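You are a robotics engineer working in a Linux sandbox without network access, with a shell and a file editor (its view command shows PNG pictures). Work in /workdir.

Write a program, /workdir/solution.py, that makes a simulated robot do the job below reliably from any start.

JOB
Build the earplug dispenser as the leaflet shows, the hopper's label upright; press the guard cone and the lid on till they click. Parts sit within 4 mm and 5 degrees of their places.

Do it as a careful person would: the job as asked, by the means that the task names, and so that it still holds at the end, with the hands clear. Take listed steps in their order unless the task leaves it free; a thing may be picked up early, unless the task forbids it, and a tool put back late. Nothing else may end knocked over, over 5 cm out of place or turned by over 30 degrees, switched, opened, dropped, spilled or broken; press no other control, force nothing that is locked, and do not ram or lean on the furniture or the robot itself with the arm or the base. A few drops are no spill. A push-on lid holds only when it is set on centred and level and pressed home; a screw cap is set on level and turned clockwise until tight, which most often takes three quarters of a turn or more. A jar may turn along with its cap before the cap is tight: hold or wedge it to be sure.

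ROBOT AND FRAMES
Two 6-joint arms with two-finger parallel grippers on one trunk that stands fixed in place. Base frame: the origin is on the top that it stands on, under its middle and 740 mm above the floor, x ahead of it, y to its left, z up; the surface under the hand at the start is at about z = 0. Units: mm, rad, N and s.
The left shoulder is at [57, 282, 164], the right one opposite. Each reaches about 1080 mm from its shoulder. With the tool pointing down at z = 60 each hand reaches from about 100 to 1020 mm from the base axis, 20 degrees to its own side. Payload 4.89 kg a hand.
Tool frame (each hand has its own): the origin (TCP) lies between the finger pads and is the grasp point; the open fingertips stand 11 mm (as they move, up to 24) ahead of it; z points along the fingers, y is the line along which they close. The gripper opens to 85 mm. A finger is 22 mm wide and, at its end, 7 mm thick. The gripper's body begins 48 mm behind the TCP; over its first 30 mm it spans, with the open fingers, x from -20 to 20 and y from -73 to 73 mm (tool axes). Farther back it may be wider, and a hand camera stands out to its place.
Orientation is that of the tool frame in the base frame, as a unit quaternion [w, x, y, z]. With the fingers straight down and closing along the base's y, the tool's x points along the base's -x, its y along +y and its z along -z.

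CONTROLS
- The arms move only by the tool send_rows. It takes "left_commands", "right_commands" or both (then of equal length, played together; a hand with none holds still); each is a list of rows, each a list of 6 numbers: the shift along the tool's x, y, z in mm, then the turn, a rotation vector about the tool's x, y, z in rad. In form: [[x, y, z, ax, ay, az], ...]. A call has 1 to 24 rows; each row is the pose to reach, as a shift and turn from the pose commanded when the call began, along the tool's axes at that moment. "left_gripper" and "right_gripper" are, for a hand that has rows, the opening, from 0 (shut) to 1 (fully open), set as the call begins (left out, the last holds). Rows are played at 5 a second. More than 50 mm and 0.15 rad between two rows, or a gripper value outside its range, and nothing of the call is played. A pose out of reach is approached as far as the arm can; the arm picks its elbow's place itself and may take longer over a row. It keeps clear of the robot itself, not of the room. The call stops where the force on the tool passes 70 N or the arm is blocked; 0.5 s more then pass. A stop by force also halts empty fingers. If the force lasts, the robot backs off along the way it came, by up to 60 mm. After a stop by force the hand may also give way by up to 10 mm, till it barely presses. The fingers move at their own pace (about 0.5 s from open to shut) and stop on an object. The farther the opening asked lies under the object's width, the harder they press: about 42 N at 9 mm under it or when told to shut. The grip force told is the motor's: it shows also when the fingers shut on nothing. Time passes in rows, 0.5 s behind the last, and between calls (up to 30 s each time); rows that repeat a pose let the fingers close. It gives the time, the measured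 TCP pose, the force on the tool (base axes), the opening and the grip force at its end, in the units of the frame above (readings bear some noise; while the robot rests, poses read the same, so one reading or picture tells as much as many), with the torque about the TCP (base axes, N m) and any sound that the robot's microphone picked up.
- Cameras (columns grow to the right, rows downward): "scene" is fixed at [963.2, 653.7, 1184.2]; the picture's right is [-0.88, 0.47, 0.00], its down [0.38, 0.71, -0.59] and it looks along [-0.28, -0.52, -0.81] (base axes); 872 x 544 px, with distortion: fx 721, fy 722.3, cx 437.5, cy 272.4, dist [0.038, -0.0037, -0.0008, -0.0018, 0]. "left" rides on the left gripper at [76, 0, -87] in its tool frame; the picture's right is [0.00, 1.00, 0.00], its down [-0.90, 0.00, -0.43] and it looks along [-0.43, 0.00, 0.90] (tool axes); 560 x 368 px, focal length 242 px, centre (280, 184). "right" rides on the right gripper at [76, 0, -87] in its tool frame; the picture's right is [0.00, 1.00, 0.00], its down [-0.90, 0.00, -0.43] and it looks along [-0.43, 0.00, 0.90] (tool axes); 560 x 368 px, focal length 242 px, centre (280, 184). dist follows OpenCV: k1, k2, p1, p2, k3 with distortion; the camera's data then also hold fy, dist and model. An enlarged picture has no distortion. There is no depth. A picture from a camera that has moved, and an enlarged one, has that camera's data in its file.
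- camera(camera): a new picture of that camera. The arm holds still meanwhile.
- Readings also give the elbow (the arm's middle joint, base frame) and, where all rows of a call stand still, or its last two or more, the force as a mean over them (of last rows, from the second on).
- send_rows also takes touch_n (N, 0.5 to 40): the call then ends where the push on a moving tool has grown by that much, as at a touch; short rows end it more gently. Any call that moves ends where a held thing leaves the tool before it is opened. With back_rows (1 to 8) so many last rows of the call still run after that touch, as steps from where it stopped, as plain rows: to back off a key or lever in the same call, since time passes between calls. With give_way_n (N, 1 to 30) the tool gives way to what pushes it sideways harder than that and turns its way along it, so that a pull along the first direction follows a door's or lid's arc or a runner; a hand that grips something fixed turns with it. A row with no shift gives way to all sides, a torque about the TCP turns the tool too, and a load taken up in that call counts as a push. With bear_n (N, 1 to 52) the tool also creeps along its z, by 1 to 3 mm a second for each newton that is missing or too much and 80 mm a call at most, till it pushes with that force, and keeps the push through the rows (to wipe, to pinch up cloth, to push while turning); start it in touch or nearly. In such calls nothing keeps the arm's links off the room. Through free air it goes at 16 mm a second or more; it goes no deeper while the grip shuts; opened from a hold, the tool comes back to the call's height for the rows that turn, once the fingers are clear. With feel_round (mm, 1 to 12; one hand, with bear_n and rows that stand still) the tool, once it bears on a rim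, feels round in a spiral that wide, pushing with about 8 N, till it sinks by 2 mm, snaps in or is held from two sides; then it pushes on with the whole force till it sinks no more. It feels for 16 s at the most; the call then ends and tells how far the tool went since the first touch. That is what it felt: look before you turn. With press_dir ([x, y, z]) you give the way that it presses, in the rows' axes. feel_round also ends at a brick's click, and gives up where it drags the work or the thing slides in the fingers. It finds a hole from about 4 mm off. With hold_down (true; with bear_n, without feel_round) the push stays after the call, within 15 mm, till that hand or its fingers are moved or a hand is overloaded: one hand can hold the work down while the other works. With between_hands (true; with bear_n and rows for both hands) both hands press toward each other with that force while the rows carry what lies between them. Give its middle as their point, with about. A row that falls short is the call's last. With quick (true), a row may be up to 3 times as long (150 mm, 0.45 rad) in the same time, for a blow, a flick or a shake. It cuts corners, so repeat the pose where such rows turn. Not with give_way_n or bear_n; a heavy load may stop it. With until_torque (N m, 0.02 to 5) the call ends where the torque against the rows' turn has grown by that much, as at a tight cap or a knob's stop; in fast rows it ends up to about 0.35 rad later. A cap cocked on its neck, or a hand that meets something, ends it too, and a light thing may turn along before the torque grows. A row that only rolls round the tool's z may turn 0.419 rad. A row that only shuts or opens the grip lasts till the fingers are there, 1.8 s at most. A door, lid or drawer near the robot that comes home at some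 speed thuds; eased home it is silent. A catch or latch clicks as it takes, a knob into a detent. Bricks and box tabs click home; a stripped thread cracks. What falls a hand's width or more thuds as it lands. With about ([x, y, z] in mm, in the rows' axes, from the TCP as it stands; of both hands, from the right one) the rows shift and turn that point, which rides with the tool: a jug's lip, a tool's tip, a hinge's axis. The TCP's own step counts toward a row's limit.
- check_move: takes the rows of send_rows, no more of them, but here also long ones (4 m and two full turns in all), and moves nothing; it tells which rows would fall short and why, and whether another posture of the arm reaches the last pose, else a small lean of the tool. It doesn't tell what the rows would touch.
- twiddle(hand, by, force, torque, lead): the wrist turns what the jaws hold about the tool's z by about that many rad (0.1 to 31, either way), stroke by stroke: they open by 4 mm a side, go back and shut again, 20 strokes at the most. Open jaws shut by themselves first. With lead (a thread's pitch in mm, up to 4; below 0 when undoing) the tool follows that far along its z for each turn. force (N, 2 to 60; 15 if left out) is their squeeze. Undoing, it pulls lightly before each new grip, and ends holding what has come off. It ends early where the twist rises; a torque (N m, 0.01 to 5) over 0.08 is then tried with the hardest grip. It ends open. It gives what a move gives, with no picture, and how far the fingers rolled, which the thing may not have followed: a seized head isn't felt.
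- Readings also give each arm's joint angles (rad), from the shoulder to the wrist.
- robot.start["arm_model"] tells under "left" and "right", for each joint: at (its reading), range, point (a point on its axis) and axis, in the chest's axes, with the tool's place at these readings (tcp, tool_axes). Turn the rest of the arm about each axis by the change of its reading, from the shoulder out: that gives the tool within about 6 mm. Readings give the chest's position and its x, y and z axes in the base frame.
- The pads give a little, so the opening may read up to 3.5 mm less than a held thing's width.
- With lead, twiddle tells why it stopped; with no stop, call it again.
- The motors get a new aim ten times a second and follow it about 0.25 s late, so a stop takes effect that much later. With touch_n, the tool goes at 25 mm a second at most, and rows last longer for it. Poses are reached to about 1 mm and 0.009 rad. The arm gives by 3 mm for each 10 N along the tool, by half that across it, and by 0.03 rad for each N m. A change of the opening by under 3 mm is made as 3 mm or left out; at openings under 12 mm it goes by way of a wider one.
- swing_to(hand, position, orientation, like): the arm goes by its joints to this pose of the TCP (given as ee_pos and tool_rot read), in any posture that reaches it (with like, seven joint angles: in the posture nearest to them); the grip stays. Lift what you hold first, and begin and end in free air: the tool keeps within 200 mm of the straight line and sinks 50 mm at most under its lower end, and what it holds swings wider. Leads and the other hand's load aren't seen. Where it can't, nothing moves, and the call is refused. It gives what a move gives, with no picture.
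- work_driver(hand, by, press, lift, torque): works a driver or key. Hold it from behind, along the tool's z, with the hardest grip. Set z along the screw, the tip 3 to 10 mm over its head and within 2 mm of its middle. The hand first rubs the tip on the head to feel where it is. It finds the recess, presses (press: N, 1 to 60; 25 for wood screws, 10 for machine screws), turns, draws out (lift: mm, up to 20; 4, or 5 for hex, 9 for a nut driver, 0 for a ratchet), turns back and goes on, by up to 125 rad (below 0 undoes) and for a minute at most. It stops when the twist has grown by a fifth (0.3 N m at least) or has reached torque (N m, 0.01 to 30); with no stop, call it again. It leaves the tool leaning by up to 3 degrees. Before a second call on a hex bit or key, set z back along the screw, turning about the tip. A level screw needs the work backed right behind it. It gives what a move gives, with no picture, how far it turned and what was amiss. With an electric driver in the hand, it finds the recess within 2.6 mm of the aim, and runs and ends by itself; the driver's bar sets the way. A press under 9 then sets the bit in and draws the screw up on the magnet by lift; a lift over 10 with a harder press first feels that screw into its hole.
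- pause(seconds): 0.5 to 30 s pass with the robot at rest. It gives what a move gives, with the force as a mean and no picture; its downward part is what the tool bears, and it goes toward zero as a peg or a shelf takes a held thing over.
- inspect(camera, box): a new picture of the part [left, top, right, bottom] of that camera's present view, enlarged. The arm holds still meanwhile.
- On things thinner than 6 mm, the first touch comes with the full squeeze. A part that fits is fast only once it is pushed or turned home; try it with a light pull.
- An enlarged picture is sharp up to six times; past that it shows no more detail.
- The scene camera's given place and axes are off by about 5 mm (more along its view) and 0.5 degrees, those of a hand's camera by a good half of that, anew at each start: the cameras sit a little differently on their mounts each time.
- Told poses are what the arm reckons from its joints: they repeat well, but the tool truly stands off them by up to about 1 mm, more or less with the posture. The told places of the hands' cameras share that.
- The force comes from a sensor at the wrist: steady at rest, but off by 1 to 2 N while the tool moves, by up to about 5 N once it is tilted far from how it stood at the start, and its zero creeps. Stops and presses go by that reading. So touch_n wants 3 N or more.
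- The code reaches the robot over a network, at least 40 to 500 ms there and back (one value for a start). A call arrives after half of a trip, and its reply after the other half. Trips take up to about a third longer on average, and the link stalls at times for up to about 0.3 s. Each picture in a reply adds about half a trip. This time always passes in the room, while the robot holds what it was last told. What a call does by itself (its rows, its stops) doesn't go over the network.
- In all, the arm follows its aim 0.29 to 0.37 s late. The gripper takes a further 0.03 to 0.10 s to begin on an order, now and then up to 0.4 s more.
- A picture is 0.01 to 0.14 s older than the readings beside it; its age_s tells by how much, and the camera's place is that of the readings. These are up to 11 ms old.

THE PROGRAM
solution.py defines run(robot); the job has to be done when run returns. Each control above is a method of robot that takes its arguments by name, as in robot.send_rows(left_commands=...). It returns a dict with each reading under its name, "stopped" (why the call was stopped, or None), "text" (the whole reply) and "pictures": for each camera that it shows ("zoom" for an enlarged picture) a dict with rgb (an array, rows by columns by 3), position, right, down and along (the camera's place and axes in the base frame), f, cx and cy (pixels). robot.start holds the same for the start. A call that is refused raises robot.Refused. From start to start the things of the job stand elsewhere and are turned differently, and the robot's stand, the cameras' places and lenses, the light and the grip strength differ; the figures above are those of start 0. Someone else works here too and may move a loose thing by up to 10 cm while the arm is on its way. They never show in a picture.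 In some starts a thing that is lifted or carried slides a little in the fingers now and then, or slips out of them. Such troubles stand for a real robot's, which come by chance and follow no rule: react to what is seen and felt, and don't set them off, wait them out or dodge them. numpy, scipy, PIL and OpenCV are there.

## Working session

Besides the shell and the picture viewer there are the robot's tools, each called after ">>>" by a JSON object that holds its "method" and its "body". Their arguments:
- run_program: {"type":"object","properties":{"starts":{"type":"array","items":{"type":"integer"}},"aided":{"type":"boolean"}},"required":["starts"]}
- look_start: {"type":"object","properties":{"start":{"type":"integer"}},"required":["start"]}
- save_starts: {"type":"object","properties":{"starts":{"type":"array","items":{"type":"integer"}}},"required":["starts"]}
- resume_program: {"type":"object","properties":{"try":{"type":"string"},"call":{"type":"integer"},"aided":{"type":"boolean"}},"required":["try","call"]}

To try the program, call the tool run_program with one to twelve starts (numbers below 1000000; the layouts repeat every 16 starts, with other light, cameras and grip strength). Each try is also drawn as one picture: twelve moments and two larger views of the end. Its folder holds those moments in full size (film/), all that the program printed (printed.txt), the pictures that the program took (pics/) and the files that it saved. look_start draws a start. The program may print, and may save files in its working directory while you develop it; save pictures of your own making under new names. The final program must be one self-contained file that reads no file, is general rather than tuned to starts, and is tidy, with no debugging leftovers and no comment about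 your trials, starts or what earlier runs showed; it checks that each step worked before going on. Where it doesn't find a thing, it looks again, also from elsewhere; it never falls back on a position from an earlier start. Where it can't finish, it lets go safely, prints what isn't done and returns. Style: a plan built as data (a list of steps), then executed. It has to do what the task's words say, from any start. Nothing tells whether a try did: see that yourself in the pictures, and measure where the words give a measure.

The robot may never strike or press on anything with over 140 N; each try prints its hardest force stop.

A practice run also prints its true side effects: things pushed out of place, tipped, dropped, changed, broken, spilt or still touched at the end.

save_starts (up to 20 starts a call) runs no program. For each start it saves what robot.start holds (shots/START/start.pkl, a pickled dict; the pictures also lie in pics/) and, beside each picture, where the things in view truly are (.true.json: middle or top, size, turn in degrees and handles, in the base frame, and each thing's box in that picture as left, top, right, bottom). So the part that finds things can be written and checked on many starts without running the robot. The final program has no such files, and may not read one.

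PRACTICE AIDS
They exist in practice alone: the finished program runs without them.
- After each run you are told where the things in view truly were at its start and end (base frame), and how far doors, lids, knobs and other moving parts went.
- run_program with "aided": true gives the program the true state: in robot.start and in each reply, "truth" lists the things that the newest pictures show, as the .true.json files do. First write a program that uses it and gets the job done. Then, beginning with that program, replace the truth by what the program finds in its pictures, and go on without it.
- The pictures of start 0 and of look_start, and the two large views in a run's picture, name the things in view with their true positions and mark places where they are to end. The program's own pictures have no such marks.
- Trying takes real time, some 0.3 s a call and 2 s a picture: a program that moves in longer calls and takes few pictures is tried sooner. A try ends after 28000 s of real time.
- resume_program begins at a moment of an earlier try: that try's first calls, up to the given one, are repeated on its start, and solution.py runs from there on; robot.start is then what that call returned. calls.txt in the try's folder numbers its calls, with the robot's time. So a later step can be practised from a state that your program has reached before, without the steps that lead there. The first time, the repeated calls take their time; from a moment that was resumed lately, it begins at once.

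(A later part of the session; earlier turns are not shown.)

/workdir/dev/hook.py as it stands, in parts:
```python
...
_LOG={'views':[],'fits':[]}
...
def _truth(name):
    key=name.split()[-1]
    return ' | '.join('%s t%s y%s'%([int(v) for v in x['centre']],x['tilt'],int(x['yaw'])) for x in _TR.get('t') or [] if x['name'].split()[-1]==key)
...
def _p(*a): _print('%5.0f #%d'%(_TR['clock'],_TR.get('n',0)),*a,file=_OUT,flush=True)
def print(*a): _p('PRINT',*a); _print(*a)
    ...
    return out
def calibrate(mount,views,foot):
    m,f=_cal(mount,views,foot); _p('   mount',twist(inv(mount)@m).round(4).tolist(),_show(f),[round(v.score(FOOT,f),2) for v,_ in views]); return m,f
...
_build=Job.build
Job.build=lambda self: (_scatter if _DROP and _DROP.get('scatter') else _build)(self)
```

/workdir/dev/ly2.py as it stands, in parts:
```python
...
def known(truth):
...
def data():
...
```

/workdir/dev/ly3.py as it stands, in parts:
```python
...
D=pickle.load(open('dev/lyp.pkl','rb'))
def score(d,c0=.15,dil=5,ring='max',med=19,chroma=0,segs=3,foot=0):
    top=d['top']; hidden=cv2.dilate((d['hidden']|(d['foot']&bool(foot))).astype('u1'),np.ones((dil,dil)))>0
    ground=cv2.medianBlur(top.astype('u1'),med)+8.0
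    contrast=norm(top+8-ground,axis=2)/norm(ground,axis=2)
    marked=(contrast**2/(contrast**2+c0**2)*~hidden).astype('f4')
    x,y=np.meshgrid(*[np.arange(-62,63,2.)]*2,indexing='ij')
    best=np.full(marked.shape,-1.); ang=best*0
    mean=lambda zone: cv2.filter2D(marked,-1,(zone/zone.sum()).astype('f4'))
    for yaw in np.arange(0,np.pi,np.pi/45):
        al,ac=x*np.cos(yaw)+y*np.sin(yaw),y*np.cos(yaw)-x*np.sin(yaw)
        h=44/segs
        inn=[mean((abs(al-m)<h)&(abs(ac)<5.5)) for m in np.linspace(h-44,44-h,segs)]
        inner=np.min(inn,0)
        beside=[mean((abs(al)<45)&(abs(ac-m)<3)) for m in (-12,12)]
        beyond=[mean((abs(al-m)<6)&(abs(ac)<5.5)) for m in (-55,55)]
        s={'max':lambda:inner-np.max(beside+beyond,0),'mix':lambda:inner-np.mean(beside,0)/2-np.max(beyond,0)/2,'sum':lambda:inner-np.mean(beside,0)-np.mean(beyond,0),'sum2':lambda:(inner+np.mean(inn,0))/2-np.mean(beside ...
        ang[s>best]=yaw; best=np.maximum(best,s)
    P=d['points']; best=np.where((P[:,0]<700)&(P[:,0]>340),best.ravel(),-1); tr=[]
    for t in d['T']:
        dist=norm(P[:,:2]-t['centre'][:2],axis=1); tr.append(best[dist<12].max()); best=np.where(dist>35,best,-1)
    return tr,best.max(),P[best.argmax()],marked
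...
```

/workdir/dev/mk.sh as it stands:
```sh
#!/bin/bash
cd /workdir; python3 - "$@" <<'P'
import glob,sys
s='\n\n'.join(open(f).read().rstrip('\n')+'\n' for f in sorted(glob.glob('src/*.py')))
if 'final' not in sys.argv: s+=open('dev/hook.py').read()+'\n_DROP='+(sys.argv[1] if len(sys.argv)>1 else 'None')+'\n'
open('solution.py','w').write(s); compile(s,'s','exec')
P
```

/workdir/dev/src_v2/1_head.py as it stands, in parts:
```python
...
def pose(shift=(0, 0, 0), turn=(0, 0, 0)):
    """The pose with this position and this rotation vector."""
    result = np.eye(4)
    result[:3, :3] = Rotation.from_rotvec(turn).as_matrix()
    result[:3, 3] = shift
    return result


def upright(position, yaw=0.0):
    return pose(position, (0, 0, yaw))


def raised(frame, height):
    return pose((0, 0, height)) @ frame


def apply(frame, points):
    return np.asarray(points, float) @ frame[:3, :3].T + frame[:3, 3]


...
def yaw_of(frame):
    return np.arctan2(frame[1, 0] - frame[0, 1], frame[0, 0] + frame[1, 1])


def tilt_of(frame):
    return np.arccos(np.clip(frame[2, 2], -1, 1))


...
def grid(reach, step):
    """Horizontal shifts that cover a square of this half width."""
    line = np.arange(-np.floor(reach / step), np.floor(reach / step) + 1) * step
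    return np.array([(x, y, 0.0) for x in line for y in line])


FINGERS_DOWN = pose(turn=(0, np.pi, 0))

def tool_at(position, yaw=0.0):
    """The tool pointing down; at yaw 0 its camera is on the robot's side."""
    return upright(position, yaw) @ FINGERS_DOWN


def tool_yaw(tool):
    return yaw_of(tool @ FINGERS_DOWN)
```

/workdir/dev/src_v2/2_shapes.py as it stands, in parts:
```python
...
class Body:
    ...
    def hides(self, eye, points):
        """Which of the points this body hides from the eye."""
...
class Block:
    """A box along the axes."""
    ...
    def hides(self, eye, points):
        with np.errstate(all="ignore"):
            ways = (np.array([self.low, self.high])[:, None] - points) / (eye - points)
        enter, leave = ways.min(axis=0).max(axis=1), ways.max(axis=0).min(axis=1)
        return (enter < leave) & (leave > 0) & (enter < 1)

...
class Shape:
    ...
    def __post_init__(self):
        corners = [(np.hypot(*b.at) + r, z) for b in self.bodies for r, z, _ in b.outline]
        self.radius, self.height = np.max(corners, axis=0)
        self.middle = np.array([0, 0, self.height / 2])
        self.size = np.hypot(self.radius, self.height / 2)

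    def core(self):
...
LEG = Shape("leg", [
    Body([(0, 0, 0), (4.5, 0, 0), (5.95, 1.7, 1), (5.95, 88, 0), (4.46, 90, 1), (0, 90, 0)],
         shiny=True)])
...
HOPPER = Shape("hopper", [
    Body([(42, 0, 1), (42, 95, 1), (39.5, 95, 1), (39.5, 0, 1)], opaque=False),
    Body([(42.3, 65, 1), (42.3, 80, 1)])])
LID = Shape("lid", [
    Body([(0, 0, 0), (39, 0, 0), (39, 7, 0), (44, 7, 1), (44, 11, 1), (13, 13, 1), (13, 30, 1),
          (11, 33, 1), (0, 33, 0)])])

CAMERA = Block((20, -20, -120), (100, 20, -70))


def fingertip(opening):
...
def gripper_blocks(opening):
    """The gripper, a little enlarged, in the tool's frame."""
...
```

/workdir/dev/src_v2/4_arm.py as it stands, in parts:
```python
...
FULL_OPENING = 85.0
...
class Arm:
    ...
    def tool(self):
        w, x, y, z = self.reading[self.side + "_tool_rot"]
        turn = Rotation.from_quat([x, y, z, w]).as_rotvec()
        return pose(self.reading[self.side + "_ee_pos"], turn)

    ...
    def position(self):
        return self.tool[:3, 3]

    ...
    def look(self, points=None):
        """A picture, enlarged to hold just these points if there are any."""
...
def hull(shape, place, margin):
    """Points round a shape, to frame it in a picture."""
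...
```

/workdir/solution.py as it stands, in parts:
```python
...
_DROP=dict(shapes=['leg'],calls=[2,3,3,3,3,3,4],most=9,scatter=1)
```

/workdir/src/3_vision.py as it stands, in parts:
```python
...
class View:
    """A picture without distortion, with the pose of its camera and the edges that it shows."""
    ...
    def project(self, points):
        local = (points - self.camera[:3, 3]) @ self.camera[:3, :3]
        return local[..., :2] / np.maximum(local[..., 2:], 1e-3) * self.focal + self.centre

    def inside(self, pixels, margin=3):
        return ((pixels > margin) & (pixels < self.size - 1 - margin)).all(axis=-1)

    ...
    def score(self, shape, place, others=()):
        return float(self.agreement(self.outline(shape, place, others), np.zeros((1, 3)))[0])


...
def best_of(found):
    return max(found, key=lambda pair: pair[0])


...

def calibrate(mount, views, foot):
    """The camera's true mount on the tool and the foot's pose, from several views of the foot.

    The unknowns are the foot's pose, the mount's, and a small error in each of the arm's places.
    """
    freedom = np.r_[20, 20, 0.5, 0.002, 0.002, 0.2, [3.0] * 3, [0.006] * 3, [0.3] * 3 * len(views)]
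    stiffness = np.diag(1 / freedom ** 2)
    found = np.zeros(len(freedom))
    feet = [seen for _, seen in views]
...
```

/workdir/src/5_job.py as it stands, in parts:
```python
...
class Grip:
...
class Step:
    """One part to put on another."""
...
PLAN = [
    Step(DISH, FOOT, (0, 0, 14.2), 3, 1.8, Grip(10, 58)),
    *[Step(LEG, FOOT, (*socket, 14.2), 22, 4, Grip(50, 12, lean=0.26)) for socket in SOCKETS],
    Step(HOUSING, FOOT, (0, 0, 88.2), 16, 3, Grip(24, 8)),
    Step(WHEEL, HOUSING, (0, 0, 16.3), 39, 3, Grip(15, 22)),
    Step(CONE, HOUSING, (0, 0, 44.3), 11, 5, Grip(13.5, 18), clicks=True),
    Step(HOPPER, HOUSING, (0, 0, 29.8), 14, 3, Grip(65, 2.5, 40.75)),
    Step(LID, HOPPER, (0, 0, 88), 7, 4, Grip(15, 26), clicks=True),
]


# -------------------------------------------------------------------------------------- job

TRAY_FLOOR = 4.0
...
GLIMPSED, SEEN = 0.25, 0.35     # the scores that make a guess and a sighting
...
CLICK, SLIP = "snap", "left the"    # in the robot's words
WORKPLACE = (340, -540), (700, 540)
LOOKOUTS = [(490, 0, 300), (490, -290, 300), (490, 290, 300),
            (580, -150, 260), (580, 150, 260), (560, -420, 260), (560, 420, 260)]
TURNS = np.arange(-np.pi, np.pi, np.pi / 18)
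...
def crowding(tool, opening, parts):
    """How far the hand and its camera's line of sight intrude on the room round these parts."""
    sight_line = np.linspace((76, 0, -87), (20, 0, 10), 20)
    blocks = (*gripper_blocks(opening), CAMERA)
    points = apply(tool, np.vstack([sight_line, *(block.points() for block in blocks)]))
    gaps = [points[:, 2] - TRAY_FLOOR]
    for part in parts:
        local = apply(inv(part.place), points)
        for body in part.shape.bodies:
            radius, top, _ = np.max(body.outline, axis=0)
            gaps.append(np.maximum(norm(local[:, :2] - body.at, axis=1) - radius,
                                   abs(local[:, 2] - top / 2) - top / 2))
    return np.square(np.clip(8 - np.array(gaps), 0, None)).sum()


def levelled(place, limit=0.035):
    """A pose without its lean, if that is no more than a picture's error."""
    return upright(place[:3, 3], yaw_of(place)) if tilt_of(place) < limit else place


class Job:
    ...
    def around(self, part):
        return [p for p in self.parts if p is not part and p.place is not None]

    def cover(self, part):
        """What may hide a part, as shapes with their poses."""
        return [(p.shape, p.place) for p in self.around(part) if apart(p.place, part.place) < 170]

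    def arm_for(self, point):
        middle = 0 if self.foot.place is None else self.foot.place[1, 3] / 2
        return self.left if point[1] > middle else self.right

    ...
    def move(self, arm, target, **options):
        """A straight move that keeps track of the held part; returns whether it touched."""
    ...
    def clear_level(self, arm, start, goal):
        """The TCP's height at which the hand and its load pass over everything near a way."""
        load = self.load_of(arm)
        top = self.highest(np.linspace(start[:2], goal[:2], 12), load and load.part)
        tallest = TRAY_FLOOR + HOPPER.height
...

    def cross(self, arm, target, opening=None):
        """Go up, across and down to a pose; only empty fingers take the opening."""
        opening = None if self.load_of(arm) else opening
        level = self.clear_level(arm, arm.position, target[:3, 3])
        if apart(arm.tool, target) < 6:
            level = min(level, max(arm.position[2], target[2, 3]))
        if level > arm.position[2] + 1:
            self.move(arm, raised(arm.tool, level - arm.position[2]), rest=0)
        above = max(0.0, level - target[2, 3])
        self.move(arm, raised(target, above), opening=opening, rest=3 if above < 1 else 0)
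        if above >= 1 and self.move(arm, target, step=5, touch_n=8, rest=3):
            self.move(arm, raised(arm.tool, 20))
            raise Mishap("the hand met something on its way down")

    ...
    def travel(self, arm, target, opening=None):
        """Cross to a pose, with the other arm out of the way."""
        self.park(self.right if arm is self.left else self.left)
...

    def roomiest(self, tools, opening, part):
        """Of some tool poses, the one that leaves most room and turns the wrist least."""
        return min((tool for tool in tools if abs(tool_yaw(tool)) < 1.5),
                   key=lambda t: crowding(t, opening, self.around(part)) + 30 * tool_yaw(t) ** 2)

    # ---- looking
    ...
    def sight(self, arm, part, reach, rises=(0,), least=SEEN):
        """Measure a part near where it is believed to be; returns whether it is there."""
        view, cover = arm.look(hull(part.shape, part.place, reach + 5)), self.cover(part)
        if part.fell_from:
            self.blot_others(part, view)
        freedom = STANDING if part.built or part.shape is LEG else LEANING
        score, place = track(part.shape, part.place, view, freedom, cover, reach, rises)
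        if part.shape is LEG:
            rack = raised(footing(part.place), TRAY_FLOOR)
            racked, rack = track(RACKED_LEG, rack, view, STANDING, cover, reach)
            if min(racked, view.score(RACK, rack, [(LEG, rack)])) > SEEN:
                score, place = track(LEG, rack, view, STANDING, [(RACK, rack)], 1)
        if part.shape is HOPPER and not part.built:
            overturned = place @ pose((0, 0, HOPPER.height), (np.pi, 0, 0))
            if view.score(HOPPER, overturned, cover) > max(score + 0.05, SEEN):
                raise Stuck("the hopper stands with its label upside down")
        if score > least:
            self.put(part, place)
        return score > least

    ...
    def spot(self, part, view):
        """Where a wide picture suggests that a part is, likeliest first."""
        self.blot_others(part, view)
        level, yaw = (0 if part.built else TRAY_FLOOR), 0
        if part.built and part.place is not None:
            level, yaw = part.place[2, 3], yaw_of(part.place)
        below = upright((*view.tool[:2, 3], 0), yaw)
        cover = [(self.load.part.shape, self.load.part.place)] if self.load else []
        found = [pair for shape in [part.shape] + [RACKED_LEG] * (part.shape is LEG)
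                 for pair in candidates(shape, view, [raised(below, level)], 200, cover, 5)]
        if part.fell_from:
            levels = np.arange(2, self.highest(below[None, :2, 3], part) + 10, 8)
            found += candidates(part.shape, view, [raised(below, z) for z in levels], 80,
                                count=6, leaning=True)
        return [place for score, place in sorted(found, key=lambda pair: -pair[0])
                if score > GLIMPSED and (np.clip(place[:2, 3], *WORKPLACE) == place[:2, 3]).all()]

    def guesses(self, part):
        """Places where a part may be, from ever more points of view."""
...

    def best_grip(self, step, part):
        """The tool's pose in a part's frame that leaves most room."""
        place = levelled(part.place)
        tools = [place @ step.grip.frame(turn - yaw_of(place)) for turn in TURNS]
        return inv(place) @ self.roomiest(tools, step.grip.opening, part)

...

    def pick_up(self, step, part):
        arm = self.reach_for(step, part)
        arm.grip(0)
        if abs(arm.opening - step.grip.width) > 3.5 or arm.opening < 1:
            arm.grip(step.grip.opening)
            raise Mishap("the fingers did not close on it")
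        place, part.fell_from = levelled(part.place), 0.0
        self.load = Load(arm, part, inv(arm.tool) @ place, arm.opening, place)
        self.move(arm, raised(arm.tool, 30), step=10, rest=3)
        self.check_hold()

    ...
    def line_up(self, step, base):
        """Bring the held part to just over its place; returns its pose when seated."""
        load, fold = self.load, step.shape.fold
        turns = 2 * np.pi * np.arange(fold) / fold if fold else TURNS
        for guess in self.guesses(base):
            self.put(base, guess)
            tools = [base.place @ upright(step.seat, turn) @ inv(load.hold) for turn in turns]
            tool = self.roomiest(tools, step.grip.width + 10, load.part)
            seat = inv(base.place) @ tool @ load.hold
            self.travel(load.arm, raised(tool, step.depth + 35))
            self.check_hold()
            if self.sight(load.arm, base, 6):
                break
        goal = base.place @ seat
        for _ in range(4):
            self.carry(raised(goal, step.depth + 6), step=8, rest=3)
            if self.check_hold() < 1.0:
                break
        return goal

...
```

View /workdir/view/a.png

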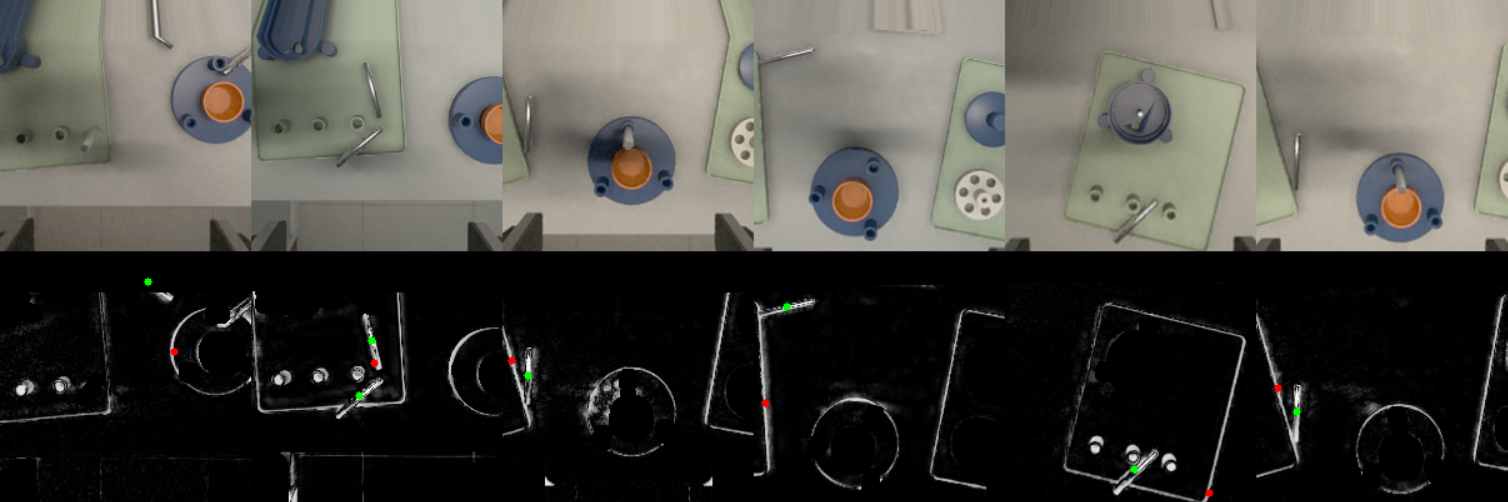

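```bash
cd /workdir && python3 - <<'P'
s=open('dev/ly3.py').read()
s=s.replace("segs=3,foot=0):","segs=3,foot=0,cl=1,op=1):").replace("    x,y=np.meshgrid","    marked=cv2.morphologyEx(cv2.morphologyEx(marked,cv2.MORPH_CLOSE,np.ones((cl,cl))),cv2.MORPH_OPEN,np.ones((op,op)))\n    x,y=np.meshgrid")
open('dev/ly3.py','w').write(s)
P
time python3 dev/ly3.py "[dict(c0=.25,cl=3,op=3),dict(c0=.25,cl=3,op=1),dict(c0=.35,cl=3,op=3),dict(c0=.25,cl=3,op=3,ring='mix'),dict(c0=.25,cl=3,op=3,ring='sum2')]"
```

```text
{'c0': 0.25, 'cl': 3, 'op': 3} true [-0.    0.27  0.29  0.34] false [0.17 0.27 0.5 ] first 25/27
{'c0': 0.25, 'cl': 3, 'op': 1} true [-0.    0.32  0.34  0.41] false [0.23 0.3  0.54] first 26/27
{'c0': 0.35, 'cl': 3, 'op': 3} true [-0.    0.19  0.21  0.24] false [0.12 0.21 0.37] first 25/27
{'c0': 0.25, 'cl': 3, 'op': 3, 'ring': 'mix'} true [-0.    0.3   0.34  0.39] false [0.21 0.32 0.54] first 26/27
{'c0': 0.25, 'cl': 3, 'op': 3, 'ring': 'sum2'} true [0.06 0.28 0.32 0.36] false [0.18 0.3  0.48] first 26/27
real	3m13.908s
user	6m10.177s
sys	0m3.933s
```

```bash
cd /workdir && python3 - <<'P'
def sub(f,a,b):
    s=open(f).read(); assert s.count(a)==1,(f,a,s.count(a)); open(f,'w').write(s.replace(a,b))
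J='src/5_job.py'; V='src/3_vision.py'; S='src/2_shapes.py'
sub(S,"""        self.size = np.hypot(self.radius, self.height / 2)
""","""        self.overturned = pose((0, 0, self.height), (np.pi, 0, 0))
""")
sub(S,"""CAMERA = Block((20, -20, -120), (100, 20, -70))
""","""CAMERA = Block((20, -20, -120), (100, 20, -70))
WRIST = Block((-40, -40, -242), (40, 40, -85))
""")
sub(V,'''def calibrate(mount, views, foot):''','''# Middles and half sizes, along and across a lying leg, of patches on it and round it.
ON_LEG = [(x, 0, 15, 5.5) for x in (-29, 0, 29)]
OFF_LEG = [(0, -12, 45, 3), (0, 12, 45, 3), (-55, 0, 6, 5.5), (55, 0, 6, 5.5)]


def lying_leg(view, centre, reach, others):
    """The score and pose of the bar that looks most like a leg on its side.

    What the leg mirrors confuses its edges, so it is told by its contrast with the ground.
    """
    def square(values):
        return values.reshape(int(np.sqrt(len(values))), -1, *values.shape[1:])

    points, eye = grid(reach + 62, 2.0) + (*centre[:2], 15), view.camera[:3, 3]
    pixels = view.project(points).astype(np.float32)
    plan = cv2.remap(view.rgb, square(pixels), None, cv2.INTER_LINEAR,
                     borderMode=cv2.BORDER_REPLICATE)
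    ground = cv2.medianBlur(plan.astype(np.uint8), 19)
    contrast = np.square(norm(plan - ground, axis=2) / (norm(ground, axis=2) + 14))
    free = view.inside(pixels)
    for bodies, frame in (view.gripper, *((shape.bodies, place) for shape, place in others)):
        for body in bodies:
            free &= ~body.hides(apply(inv(frame), eye), apply(inv(frame), points))
    marks = contrast / (contrast + 0.06) * cv2.erode(square(free).astype(float), np.ones((5, 5)))
    marks = cv2.morphologyEx(marks, cv2.MORPH_CLOSE, np.ones((3, 3))).astype(np.float32)
    allowed, found = in_workplace(points), []
    for yaw in np.arange(0, np.pi, 0.06):
        along, across, _ = map(square, apply(upright((0, 0, 0), -yaw), grid(62, 2.0)).T)
        patches = [(abs(along - x) < length) & (abs(across - y) < width)
                   for x, y, length, width in ON_LEG + OFF_LEG]
        means = [cv2.filter2D(marks, -1, patch / patch.sum()).ravel() for patch in patches]
        scores = allowed * (np.min(means[:3], axis=0) - np.max(means[3:], axis=0))
        middle = upright((*points[scores.argmax(), :2], LEG.radius), yaw)
        found.append((scores.max(), middle @ pose(turn=(0, np.pi / 2, 0)) @ pose(-LEG.middle)))
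    return best_of(found)


def calibrate(mount, views, foot):''')
sub('src/1_head.py','''FINGERS_DOWN = ''','''def in_workplace(points):
    return (340 < points[..., 0]) & (points[..., 0] < 700) & (abs(points[..., 1]) < 540)


FINGERS_DOWN = ''')
sub(J,"WORKPLACE = (340, -540), (700, 540)\n","")
sub(J,"(np.clip(place[:2, 3], *WORKPLACE) == place[:2, 3]).all()]","in_workplace(place[:3, 3])]")
sub(J,"overturned = place @ pose((0, 0, HOPPER.height), (np.pi, 0, 0))\n            if view.score(HOPPER, overturned, cover)","if view.score(HOPPER, place @ HOPPER.overturned, cover)")
P
grep -n "\.size" src/*.py | grep -v "self.size\b" ; cat > dev/ly4.py <<'P'
import sys; sys.argv=['x']
exec(open('dev/ly2.py').read())
import time; tr=[]; fl=[]; err=[]
for n,i,pic,d,truth in data():
    view=View(pic,d['camera'],d['tool'],d['opening']); t0=time.time()
    s,p=lying_leg(view,view.tool[:3,3],160,known(truth)); m=apply(p,LEG.middle)
    T=[t for t in truth if t['name'].endswith(' leg') and t['tilt']>15 and t['centre'][2]>0]
    near=[t for t in T if norm(np.array(t['centre'][:2])-m[:2])<25]
    if near: tr.append(round(float(s),2)); err.append(int(norm(np.array(near[0]['centre'][:2])-m[:2])))
    else:
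        fl.append(s); T=[t['centre'] for t in T if norm(np.array(t['centre'][:2])-view.tool[:2,3],np.inf)<170]
        if s>.3 or T: print(n,i,round(s,2),m.round(),T)
print(tr,err,np.percentile(fl,[50,90,100]),time.time()-t0)
P
python3 dev/ly4.py
```

```text
021_start48 20 0.25 [ 464. -192.    6.] [[454.0, -15.0, 72.0]]
021_start48 24 0.28 [474. 138.   6.] [[454.0, -14.0, 72.0]]
021_start48 25 0.26 [ 538. -187.    6.] [[454.0, -14.0, 72.0]]
021_start48 26 0.3 [495. -91.   6.] []
021_start49 16 0.3 [ 573. -260.    6.] []
021_start51 7 0.31 [ 511. -158.    6.] []
021_start51 25 0.31 [ 534. -163.    6.] []
021_start51 29 0.3 [557.  41.   6.] []
024_start19 24 0.3 [ 531. -162.    6.] []
024_start21 16 0.33 [524. -99.   6.] []
024_start25 25 0.31 [537. -28.   6.] []
[0.59, 0.53, 0.54, 0.6, 0.48, 0.35, 0.38, 0.69, 0.62, 0.6, 0.41, 0.41, 0.43, 0.63, 0.36, 0.28, 0.5, 0.34, 0.55, 0.41, 0.24, 0.44, 0.33, 0.34, 0.49, 0.46, 0.58] [2, 5, 5, 4, 2, 2, 10, 7, 5, 5, 8, 1, 2, 4, 8, 3, 6, 5, 7, 6, 20, 5, 2, 2, 1, 2, 3] [0.254 0.301 0.327] 1.528540849685669
```

```bash
cd /workdir && python3 - <<'P'
def sub(f,a,b):
    s=open(f).read(); assert s.count(a)==1,(f,a,s.count(a)); open(f,'w').write(s.replace(a,b))
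J='src/5_job.py'
sub(J,'''    Step(LID, HOPPER, (0, 0, 88), 7, 4, Grip(15, 26), clicks=True),
]
''','''    Step(LID, HOPPER, (0, 0, 88), 7, 4, Grip(15, 26), clicks=True),
]

# A leg that has fallen on its side is taken so slanted that a quarter turn stands it up.
SLANTED = [Grip(height, 12, lean=np.pi / 4) for height in (33, 48, 63)]
''')
sub(J,"blocks = (*gripper_blocks(opening), CAMERA)","blocks = (*gripper_blocks(opening), CAMERA, WRIST)")
sub(J,'''def levelled(place''','''def strain(arm, tool):
    """How awkward a pose is for the wrist: turned, near the leaflet or on the other arm's side."""
    x, y, _ = apply(tool, (0, 0, WRIST.low[2]))
    return 30 * tool_yaw(tool) ** 2 + min(0, x - 380) ** 2 + min(0, arm.sign * y + 120) ** 2


def levelled(place''')
sub(J,'''    def roomiest(self, tools, opening, part):
        """Of some tool poses, the one that leaves most room and turns the wrist least."""
        return min((tool for tool in tools if abs(tool_yaw(tool)) < 1.5),
                   key=lambda t: crowding(t, opening, self.around(part)) + 30 * tool_yaw(t) ** 2)
''','''    def roomiest(self, arm, tools, opening, part, turn=1.5):
        """Those of some tool poses that turn the wrist no farther, the easiest first."""
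        return sorted((tool for tool in tools if abs(tool_yaw(tool)) < turn),
                      key=lambda t: crowding(t, opening, self.around(part)) + strain(arm, t))
''')
sub(J,'''        above = max(0.0, level - target[2, 3])
''','''        if abs(tool_yaw(target) - tool_yaw(arm.tool)) > 3:  # the short way is past the wrist's stop
            self.move(arm, tool_at(arm.position), rest=0)
        above = max(0.0, level - target[2, 3])
''')
sub(J,'''                                count=6, leaning=True)
''','''                                count=6, leaning=True)
            if part.shape is LEG:
                others = [(p.shape, p.place) for p in self.around(part)]
                found.append(lying_leg(view, view.tool[:3, 3], 160, others))
''')
s=open(J).read()
a=s.index("    def best_grip("); b=s.index("    def pick_up(")
s=s[:a]+'''    def best_grip(self, arm, step, part):
        """The tool's pose in a part's frame that leaves most room."""
        place = levelled(part.place)
        tools = [place @ step.grip.frame(turn - yaw_of(place)) for turn in TURNS]
        return inv(place) @ self.roomiest(arm, tools, step.grip.opening, part)[0]

    def reach_standing(self, arm, step, part):
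        """Put the open fingers round a part; returns whether it is there."""
        tool = part.place @ self.best_grip(arm, step, part)
        level = max(self.clear_level(arm, tool[:3, 3], tool[:3, 3]), part.top + 65)
        self.travel(arm, tool_at((*tool[:2, 3], level), tool_yaw(tool)), step.grip.opening)
        rises, least = (range(-12, 13, 4), GLIMPSED) if part.fell_from else ((-4, 0), SEEN)
        if not self.sight(arm, part, 10, rises, least):
            return False
        grip = self.best_grip(arm, step, part)
        tool = levelled(part.place) @ grip
        self.move(arm, raised(tool, arm.position[2] - tool[2, 3]), rest=0)
        if (self.move(arm, tool, step=5, touch_n=6, rest=3)
                or not self.sight(arm, part, 4, least=GLIMPSED)):
            self.move(arm, raised(arm.tool, 30))
            return False
        tool = levelled(part.place) @ grip
        if norm(tool[:3, 3] - arm.position) > 1.0:
            self.move(arm, tool)
        return True

    def reach_lying(self, arm, step, part):
        """Put the corners of the open fingers round a lying leg; returns whether it is there."""
        middle, opening = apply(part.place, LEG.middle), step.grip.width + 14
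        level = self.clear_level(arm, middle, middle)
        self.travel(arm, tool_at((middle[0] + 30, middle[1], level)), FULL_OPENING)
        view = arm.look(hull(LEG, part.place, 60))
        score, place = lying_leg(view, middle, 30, self.cover(part))
        if score < GLIMPSED:
            return False
        ends = (place, place @ LEG.overturned)
        tools = [raised(end @ grip.frame(0), 20) for end in ends for grip in SLANTED]
        for tool in self.roomiest(arm, tools, opening, part, turn=2.0):
            self.cross(arm, raised(tool, level - tool[2, 3]), opening)
            self.move(arm, raised(tool, 30), step=5, touch_n=6)
            self.move(arm, raised(tool, -5), step=1.5, touch_n=4)
            self.move(arm, raised(arm.tool, 2))
            rise = arm.position[2] - tool[2, 3]
            if rise < 16:
                part.place = raised(min(ends, key=lambda end: end[:3, 2] @ tool[:3, 2]), rise)
                return True
        return False

    def reach_for(self, step, part):
        """Find a part and put the open fingers round it; returns the arm."""
        for guess in self.guesses(part):
            part.place, arm = guess, self.arm_for(guess[:3, 3])
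            reach = self.reach_lying if tilt_of(guess) > 1.2 else self.reach_standing
            if reach(arm, step, part):
                return arm

'''+s[b:]
open(J,'w').write(s)
sub(J,"tool = self.roomiest(tools, step.grip.width + 10, load.part)","tool = self.roomiest(load.arm, tools, step.grip.width + 10, load.part)[0]")
H='dev/hook.py'
sub(H,"def calibrate(mount,views,foot):","""_ly=lying_leg
def lying_leg(view,*a):
    out=_ly(view,*a); _LOG['fits'].append(dict(view=view.idx,shape='LEG',place=out[1],out=out[1],others=[]))
    _p('   v%d lying %.2f'%(view.idx,out[0]),apply(out[1],LEG.middle).round().tolist(),'dir %.0f'%np.degrees(np.arctan2(out[1][1,2],out[1][0,2])),'  TRUE',_truth('leg')); return out
def calibrate(mount,views,foot):""")
sub(H,"Job.build=lambda self: (_scatter if _DROP and _DROP.get('scatter') else _build)(self)","""Job.build=lambda self: (_scatter if _DROP and _DROP.get('scatter') else _build)(self)
if _DROP and _DROP.get('steps'): PLAN[:]=PLAN[:_DROP['steps']]""")
P
dev/mk.sh "dict(shapes=['leg'],calls=[3],most=9,steps=4)"; cat dev/drops.sh
```

```text
#!/bin/bash
for d in /workdir/runs/$1_start*; do echo "## $(basename $d)"; grep -E "PRINT|! |end, cpu|Traceback" $d/trace.txt | grep -v "heard: snap\|slipped out" | cut -c1-${2:-130}; done
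```

>>> {"method": "run_program", "body": {"starts": [20,23,24,26], "aided": true}}

```text
start 20: the program crashed; ended at 0 s after 0 calls; force stops 0; side effects: none; picture: runs/025_start20/film.png
truly, at the start (base frame, mm): dispenser foot middle [604.0, 29.0, 18.0], turned -144.0 degrees; dispenser leg middle [634.0, -335.0, 49.0], turned 106.0 degrees; dispenser leg middle [617.0, -277.0, 49.0], turned 106.0 degrees; dispenser leg middle [600.0, -220.0, 49.0], turned 106.0 degrees; catch dish middle [514.0, -227.0, 16.0], turned 106.0 degrees; wheel housing middle [475.0, -345.0, 32.0], turned 106.0 degrees; metering wheel middle [572.0, 222.0, 18.0], turned 80.0 degrees; clear hopper middle [474.0, 371.0, 52.0], turned 53.0 degrees; guard cone middle [591.0, 330.0, 18.0], turned 80.0 degrees; hopper lid middle [454.0, 242.0, 21.0], turned 80.0 degrees; hopper tray middle [513.0, 289.0, 6.0], turned 80.0 degrees; leg tray middle [531.0, -287.0, 12.0], turned 106.0 degrees; leaflet middle [206.0, 94.0, 133.0], turned 95.0 degrees
truly, at the end (base frame, mm): dispenser foot middle [604.0, 29.0, 18.0], turned -144.0 degrees; dispenser leg middle [634.0, -335.0, 49.0], turned 106.0 degrees; dispenser leg middle [617.0, -277.0, 49.0], turned 106.0 degrees; dispenser leg middle [600.0, -220.0, 49.0], turned 106.0 degrees; catch dish middle [514.0, -227.0, 16.0], turned 106.0 degrees; wheel housing middle [475.0, -345.0, 32.0], turned 106.0 degrees; metering wheel middle [572.0, 222.0, 18.0], turned 80.0 degrees; clear hopper middle [474.0, 371.0, 52.0], turned 53.0 degrees; guard cone middle [591.0, 330.0, 18.0], turned 80.0 degrees; hopper lid middle [454.0, 242.0, 21.0], turned 80.0 degrees; hopper tray middle [513.0, 289.0, 6.0],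 turned 80.0 degrees; leg tray middle [531.0, -287.0, 12.0], turned 106.0 degrees; leaflet middle [206.0, 94.0, 133.0], turned 95.0 degrees
Traceback (most recent call last):
  File "solution.py", line 1277, in <module>
    if _DROP and _DROP.get('steps'): PLAN[:]=PLAN[:_DROP['steps']]
       ^^^^^
NameError: name '_DROP' is not defined

start 23: the program crashed; ended at 0 s after 0 calls; force stops 0; side effects: none; picture: runs/025_start23/film.png
truly, at the start (base frame, mm): dispenser foot middle [523.0, -30.0, 18.0], turned 12.0 degrees; dispenser leg middle [594.0, -377.0, 49.0], turned 79.0 degrees; dispenser leg middle [605.0, -318.0, 49.0], turned 79.0 degrees; dispenser leg middle [617.0, -259.0, 49.0], turned 79.0 degrees; catch dish middle [536.0, -226.0, 16.0], turned 79.0 degrees; wheel housing middle [448.0, -313.0, 32.0], turned 79.0 degrees; metering wheel middle [588.0, 175.0, 18.0], turned 79.0 degrees; clear hopper middle [475.0, 305.0, 52.0], turned 79.0 degrees; guard cone middle [580.0, 284.0, 18.0], turned -14.0 degrees; hopper lid middle [470.0, 196.0, 21.0], turned 79.0 degrees; leg tray middle [525.0, -287.0, 12.0], turned 79.0 degrees; hopper tray middle [529.0, 242.0, 6.0], turned 79.0 degrees
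truly, at the end (base frame, mm): dispenser foot middle [523.0, -30.0, 18.0], turned 12.0 degrees; dispenser leg middle [594.0, -377.0, 49.0], turned 79.0 degrees; dispenser leg middle [605.0, -318.0, 49.0], turned 79.0 degrees; dispenser leg middle [617.0, -259.0, 49.0], turned 79.0 degrees; catch dish middle [536.0, -226.0, 16.0], turned 79.0 degrees; wheel housing middle [448.0, -313.0, 32.0], turned 79.0 degrees; metering wheel middle [588.0, 175.0, 18.0], turned 79.0 degrees; clear hopper middle [475.0, 305.0, 52.0], turned 79.0 degrees; guard cone middle [580.0, 284.0, 18.0], turned -14.0 degrees; hopper lid middle [470.0, 196.0, 21.0], turned 79.0 degrees; leg tray middle [525.0, -287.0, 12.0], turned 79.0 degrees; hopper tray middle [529.0, 242.0, 6.0], turned 79.0 degrees
Traceback (most recent call last):
  File "solution.py", line 1277, in <module>
    if _DROP and _DROP.get('steps'): PLAN[:]=PLAN[:_DROP['steps']]
       ^^^^^
NameError: name '_DROP' is not defined

start 24: the program crashed; ended at 0 s after 0 calls; force stops 0; side effects: none; picture: runs/025_start24/film.png
truly, at the start (base frame, mm): dispenser foot middle [545.0, 8.0, 18.0], turned 162.0 degrees; dispenser leg middle [596.0, -345.0, 49.0], turned 76.0 degrees; dispenser leg middle [611.0, -286.0, 49.0], turned 76.0 degrees; dispenser leg middle [625.0, -228.0, 49.0], turned 76.0 degrees; catch dish middle [547.0, -191.0, 16.0], turned 76.0 degrees; wheel housing middle [454.0, -273.0, 32.0], turned 76.0 degrees; metering wheel middle [615.0, 186.0, 18.0], turned 84.0 degrees; clear hopper middle [492.0, 306.0, 52.0], turned 84.0 degrees; guard cone middle [598.0, 299.0, 18.0], turned -95.0 degrees; hopper lid middle [496.0, 197.0, 21.0], turned 84.0 degrees; leg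 tray middle [532.0, -251.0, 12.0], turned 76.0 degrees; hopper tray middle [551.0, 248.0, 6.0], turned 84.0 degrees; leaflet middle [214.0, 47.0, 133.0], turned 97.0 degrees
truly, at the end (base frame, mm): dispenser foot middle [545.0, 8.0, 18.0], turned 162.0 degrees; dispenser leg middle [596.0, -345.0, 49.0], turned 76.0 degrees; dispenser leg middle [611.0, -286.0, 49.0], turned 76.0 degrees; dispenser leg middle [625.0, -228.0, 49.0], turned 76.0 degrees; catch dish middle [547.0, -191.0, 16.0], turned 76.0 degrees; wheel housing middle [454.0, -273.0, 32.0], turned 76.0 degrees; metering wheel middle [615.0, 186.0, 18.0], turned 84.0 degrees; clear hopper middle [492.0, 306.0, 52.0], turned 84.0 degrees; guard cone middle [598.0, 299.0, 18.0], turned -95.0 degrees; hopper lid middle [496.0, 197.0, 21.0], turned 84.0 degrees; leg tray middle [532.0, -251.0, 12.0], turned 76.0 degrees; hopper tray middle [551.0, 248.0, 6.0], turned 84.0 degrees; leaflet middle [214.0, 47.0, 133.0], turned 97.0 degrees
Traceback (most recent call last):
  File "solution.py", line 1277, in <module>
    if _DROP and _DROP.get('steps'): PLAN[:]=PLAN[:_DROP['steps']]
       ^^^^^
NameError: name '_DROP' is not defined

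start 26: the program crashed; ended at 0 s after 0 calls; force stops 0; side effects: none; picture: runs/025_start26/film.png
truly, at the start (base frame, mm): dispenser foot middle [595.0, -38.0, 18.0], turned 177.0 degrees; dispenser leg middle [605.0, -375.0, 49.0], turned 94.0 degrees; dispenser leg middle [602.0, -315.0, 49.0], turned 94.0 degrees; dispenser leg middle [598.0, -255.0, 49.0], turned 94.0 degrees; catch dish middle [512.0, -243.0, 16.0], turned 94.0 degrees; wheel housing middle [448.0, -349.0, 32.0], turned 94.0 degrees; metering wheel middle [597.0, 158.0, 18.0], turned 79.0 degrees; clear hopper middle [516.0, 306.0, 52.0], turned -141.0 degrees; guard cone middle [618.0, 266.0, 18.0], turned 79.0 degrees; hopper lid middle [479.0, 180.0, 21.0], turned 79.0 degrees; leg tray middle [516.0, -305.0, 12.0], turned 94.0 degrees; hopper tray middle [539.0, 225.0, 6.0], turned 79.0 degrees; leaflet middle [224.0, -101.0, 133.0], turned 83.0 degrees
truly, at the end (base frame, mm): dispenser foot middle [595.0, -38.0, 18.0], turned 177.0 degrees; dispenser leg middle [605.0, -375.0, 49.0], turned 94.0 degrees; dispenser leg middle [602.0, -315.0, 49.0], turned 94.0 degrees; dispenser leg middle [598.0, -255.0, 49.0], turned 94.0 degrees; catch dish middle [512.0, -243.0, 16.0], turned 94.0 degrees; wheel housing middle [448.0, -349.0, 32.0], turned 94.0 degrees; metering wheel middle [597.0, 158.0, 18.0], turned 79.0 degrees; clear hopper middle [516.0, 306.0, 52.0], turned -141.0 degrees; guard cone middle [618.0, 266.0, 18.0], turned 79.0 degrees; hopper lid middle [479.0, 180.0, 21.0], turned 79.0 degrees; leg tray middle [516.0, -305.0, 12.0], turned 94.0 degrees; hopper tray middle [539.0, 225.0, 6.0], turned 79.0 degrees; leaflet middle [224.0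, -101.0, 133.0], turned 83.0 degrees
Traceback (most recent call last):
  File "solution.py", line 1277, in <module>
    if _DROP and _DROP.get('steps'): PLAN[:]=PLAN[:_DROP['steps']]
       ^^^^^
NameError: name '_DROP' is not defined
```

```bash
cd /workdir && python3 - <<'P'
s=open('dev/mk.sh').read()
s=s.replace("s+=open('dev/hook.py').read()+'\\n_DROP='+(sys.argv[1] if len(sys.argv)>1 else 'None')+'\\n'","s+='\\n_DROP='+(sys.argv[1] if len(sys.argv)>1 else 'None')+'\\n'+open('dev/hook.py').read()")
s+='cd /tmp && python3 -c "import runpy; runpy.run_path(\'/workdir/solution.py\')[\'run\']" && echo loads; python3 -m pyflakes /workdir/solution.py 2>/dev/null | head\n'
open('dev/mk.sh','w').write(s)
P
dev/mk.sh "dict(shapes=['leg'],calls=[3],most=9,steps=4)"
```

```text
loads
```

>>> {"method": "run_program", "body": {"starts": [20,23,24,26], "aided": true}}

```text
start 20: the program ran to its end; ended at 479 s after 196 calls; force stops 0; side effects: none; picture: runs/026_start20/film.png
truly, at the start (base frame, mm): dispenser foot middle [604.0, 29.0, 18.0], turned -144.0 degrees; dispenser leg middle [634.0, -335.0, 49.0], turned 106.0 degrees; dispenser leg middle [617.0, -277.0, 49.0], turned 106.0 degrees; dispenser leg middle [600.0, -220.0, 49.0], turned 106.0 degrees; catch dish middle [514.0, -227.0, 16.0], turned 106.0 degrees; wheel housing middle [475.0, -345.0, 32.0], turned 106.0 degrees; metering wheel middle [572.0, 222.0, 18.0], turned 80.0 degrees; clear hopper middle [474.0, 371.0, 52.0], turned 53.0 degrees; guard cone middle [591.0, 330.0, 18.0], turned 80.0 degrees; hopper lid middle [454.0, 242.0, 21.0], turned 80.0 degrees; hopper tray middle [513.0, 289.0, 6.0], turned 80.0 degrees; leg tray middle [531.0, -287.0, 12.0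], turned 106.0 degrees; leaflet middle [206.0, 94.0, 133.0], turned 95.0 degrees
truly, at the end (base frame, mm): dispenser foot middle [604.0, 29.0, 18.0], turned -144.0 degrees; dispenser leg middle [634.0, -335.0, 49.0], turned 106.0 degrees; dispenser leg middle [681.0, -123.0, 6.0], turned 82.0 degrees; dispenser leg middle [600.0, -220.0, 49.0], turned 106.0 degrees; catch dish middle [604.0, 29.0, 26.0], turned 112.0 degrees; wheel housing middle [475.0, -345.0, 32.0], turned 106.0 degrees; metering wheel middle [572.0, 222.0, 18.0], turned 80.0 degrees; clear hopper middle [474.0, 371.0, 52.0], turned 53.0 degrees; guard cone middle [591.0, 330.0, 18.0], turned 80.0 degrees; hopper lid middle [454.0, 242.0, 21.0], turned 80.0 degrees; hopper tray middle [513.0, 289.0, 6.0], turned 80.0 degrees; leg tray middle [531.0, -287.0, 12.0], turned 106.0 degrees; leaflet middle [218.0, 100.0, 133.0], turned 92.0 degrees
The leg: it slipped out of the fingers.
The leg: the fingers did not close on it.
The build is not finished: the leg is not to be seen.
Not put in: leg, leg, leg.

start 23: the program ran to its end; ended at 341 s after 150 calls; force stops 0; side effects: none; picture: runs/026_start23/film.png
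truly, at the start (base frame, mm): dispenser foot middle [523.0, -30.0, 18.0], turned 12.0 degrees; dispenser leg middle [594.0, -377.0, 49.0], turned 79.0 degrees; dispenser leg middle [605.0, -318.0, 49.0], turned 79.0 degrees; dispenser leg middle [617.0, -259.0, 49.0], turned 79.0 degrees; catch dish middle [536.0, -226.0, 16.0], turned 79.0 degrees; wheel housing middle [448.0, -313.0, 32.0], turned 79.0 degrees; metering wheel middle [588.0, 175.0, 18.0], turned 79.0 degrees; clear hopper middle [475.0, 305.0, 52.0], turned 79.0 degrees; guard cone middle [580.0, 284.0, 18.0], turned -14.0 degrees; hopper lid middle [470.0, 196.0, 21.0], turned 79.0 degrees; leg tray middle [525.0, -287.0, 12.0], turned 79.0 degrees; hopper tray middle [529.0, 242.0, 6.0], turned 79.0 degrees
truly, at the end (base frame, mm): dispenser foot middle [523.0, -30.0, 18.0], turned 12.0 degrees; dispenser leg middle [594.0, -377.0, 49.0], turned 79.0 degrees; dispenser leg middle [605.0, -318.0, 49.0], turned 79.0 degrees; dispenser leg middle [600.0, -82.0, 14.0], turned 102.0 degrees; catch dish middle [523.0, -29.0, 26.0], turned 60.0 degrees; wheel housing middle [448.0, -313.0, 32.0], turned 79.0 degrees; metering wheel middle [588.0, 175.0, 18.0], turned 79.0 degrees; clear hopper middle [475.0, 305.0, 52.0], turned 79.0 degrees; guard cone middle [580.0, 284.0, 18.0], turned -14.0 degrees; hopper lid middle [470.0, 196.0, 21.0], turned 79.0 degrees; leg tray middle [525.0, -287.0, 12.0], turned 79.0 degrees; hopper tray middle [529.0, 242.0, 6.0], turned 79.0 degrees; leaflet middle [244.0, -107.0, 133.0], turned 87.0 degrees
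The leg: it slipped out of the fingers.
The build is not finished: the leg does not go home.
A part is not put back: the right arm met something.
Not put in: leg, leg, leg.

start 24: the program ran to its end; ended at 438 s after 176 calls; force stops 0; side effects: none; picture: runs/026_start24/film.png
truly, at the start (base frame, mm): dispenser foot middle [545.0, 8.0, 18.0], turned 162.0 degrees; dispenser leg middle [596.0, -345.0, 49.0], turned 76.0 degrees; dispenser leg middle [611.0, -286.0, 49.0], turned 76.0 degrees; dispenser leg middle [625.0, -228.0, 49.0], turned 76.0 degrees; catch dish middle [547.0, -191.0, 16.0], turned 76.0 degrees; wheel housing middle [454.0, -273.0, 32.0], turned 76.0 degrees; metering wheel middle [615.0, 186.0, 18.0], turned 84.0 degrees; clear hopper middle [492.0, 306.0, 52.0], turned 84.0 degrees; guard cone middle [598.0, 299.0, 18.0], turned -95.0 degrees; hopper lid middle [496.0, 197.0, 21.0], turned 84.0 degrees; leg tray middle [532.0, -251.0, 12.0], turned 76.0 degrees; hopper tray middle [551.0, 248.0, 6.0], turned 84.0 degrees; leaflet middle [214.0, 47.0, 133.0], turned 97.0 degrees
truly, at the end (base frame, mm): dispenser foot middle [545.0, 8.0, 18.0], turned 162.0 degrees; dispenser leg middle [528.0, -45.0, 59.0], turned 67.0 degrees; dispenser leg middle [508.0, 50.0, 59.0], turned 95.0 degrees; dispenser leg middle [638.0, -75.0, 6.0], turned -23.0 degrees; catch dish middle [546.0, 8.0, 26.0], turned 88.0 degrees; wheel housing middle [454.0, -273.0, 32.0], turned 76.0 degrees; metering wheel middle [615.0, 186.0, 18.0], turned 84.0 degrees; clear hopper middle [492.0, 306.0, 52.0], turned 84.0 degrees; guard cone middle [598.0, 299.0, 18.0], turned -95.0 degrees; hopper lid middle [496.0, 197.0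, 21.0], turned 84.0 degrees; leg tray middle [532.0, -251.0, 12.0], turned 76.0 degrees; hopper tray middle [551.0, 248.0, 6.0], turned 84.0 degrees; leaflet middle [216.0, 47.0, 133.0], turned 99.0 degrees
The leg: it slipped out of the fingers.
The leg: it slipped out of the fingers.
The leg: it slipped out of the fingers.
The leg: the right arm met something.
The leg: the right arm met something.
The leg: the right arm met something.
The leg: the right arm met something.
The build is not finished: the leg could not be put in.
Not put in: leg.

start 26: the program ran to its end; ended at 376 s after 157 calls; force stops 0; side effects: none; picture: runs/026_start26/film.png
truly, at the start (base frame, mm): dispenser foot middle [595.0, -38.0, 18.0], turned 177.0 degrees; dispenser leg middle [605.0, -375.0, 49.0], turned 94.0 degrees; dispenser leg middle [602.0, -315.0, 49.0], turned 94.0 degrees; dispenser leg middle [598.0, -255.0, 49.0], turned 94.0 degrees; catch dish middle [512.0, -243.0, 16.0], turned 94.0 degrees; wheel housing middle [448.0, -349.0, 32.0], turned 94.0 degrees; metering wheel middle [597.0, 158.0, 18.0], turned 79.0 degrees; clear hopper middle [516.0, 306.0, 52.0], turned -141.0 degrees; guard cone middle [618.0, 266.0, 18.0], turned 79.0 degrees; hopper lid middle [479.0, 180.0, 21.0], turned 79.0 degrees; leg tray middle [516.0, -305.0, 12.0], turned 94.0 degrees; hopper tray middle [539.0, 225.0, 6.0], turned 79.0 degrees; leaflet middle [224.0, -101.0, 133.0], turned 83.0 degrees
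truly, at the end (base frame, mm): dispenser foot middle [595.0, -37.0, 18.0], turned 177.0 degrees; dispenser leg middle [531.0, -456.0, 11.0], turned -129.0 degrees; dispenser leg middle [710.0, -268.0, 6.0], turned 160.0 degrees; dispenser leg middle [548.0, -7.0, 59.0], turned 90.0 degrees; catch dish middle [595.0, -38.0, 26.0], turned 120.0 degrees; wheel housing middle [459.0, -340.0, 32.0], turned 92.0 degrees; metering wheel middle [597.0, 158.0, 18.0], turned 79.0 degrees; clear hopper middle [516.0, 306.0, 52.0], turned -141.0 degrees; guard cone middle [618.0, 266.0, 18.0], turned 79.0 degrees; hopper lid middle [479.0, 180.0, 21.0], turned 79.0 degrees; leg tray middle [530.0, -298.0, 12.0], turned 93.0 degrees; hopper tray middle [539.0, 225.0, 6.0], turned 79.0 degrees; leaflet middle [281.0, -111.0, 133.0], turned 94.0 degrees
The leg: it slipped out of the fingers.
The leg: it slipped out of the fingers.
The leg: it slipped out of the fingers.
The leg: the right arm met something.
The leg: the right arm met something.
The leg: the right arm met something.
The build is not finished: the leg could not be put in.
Not put in: leg, leg.
```

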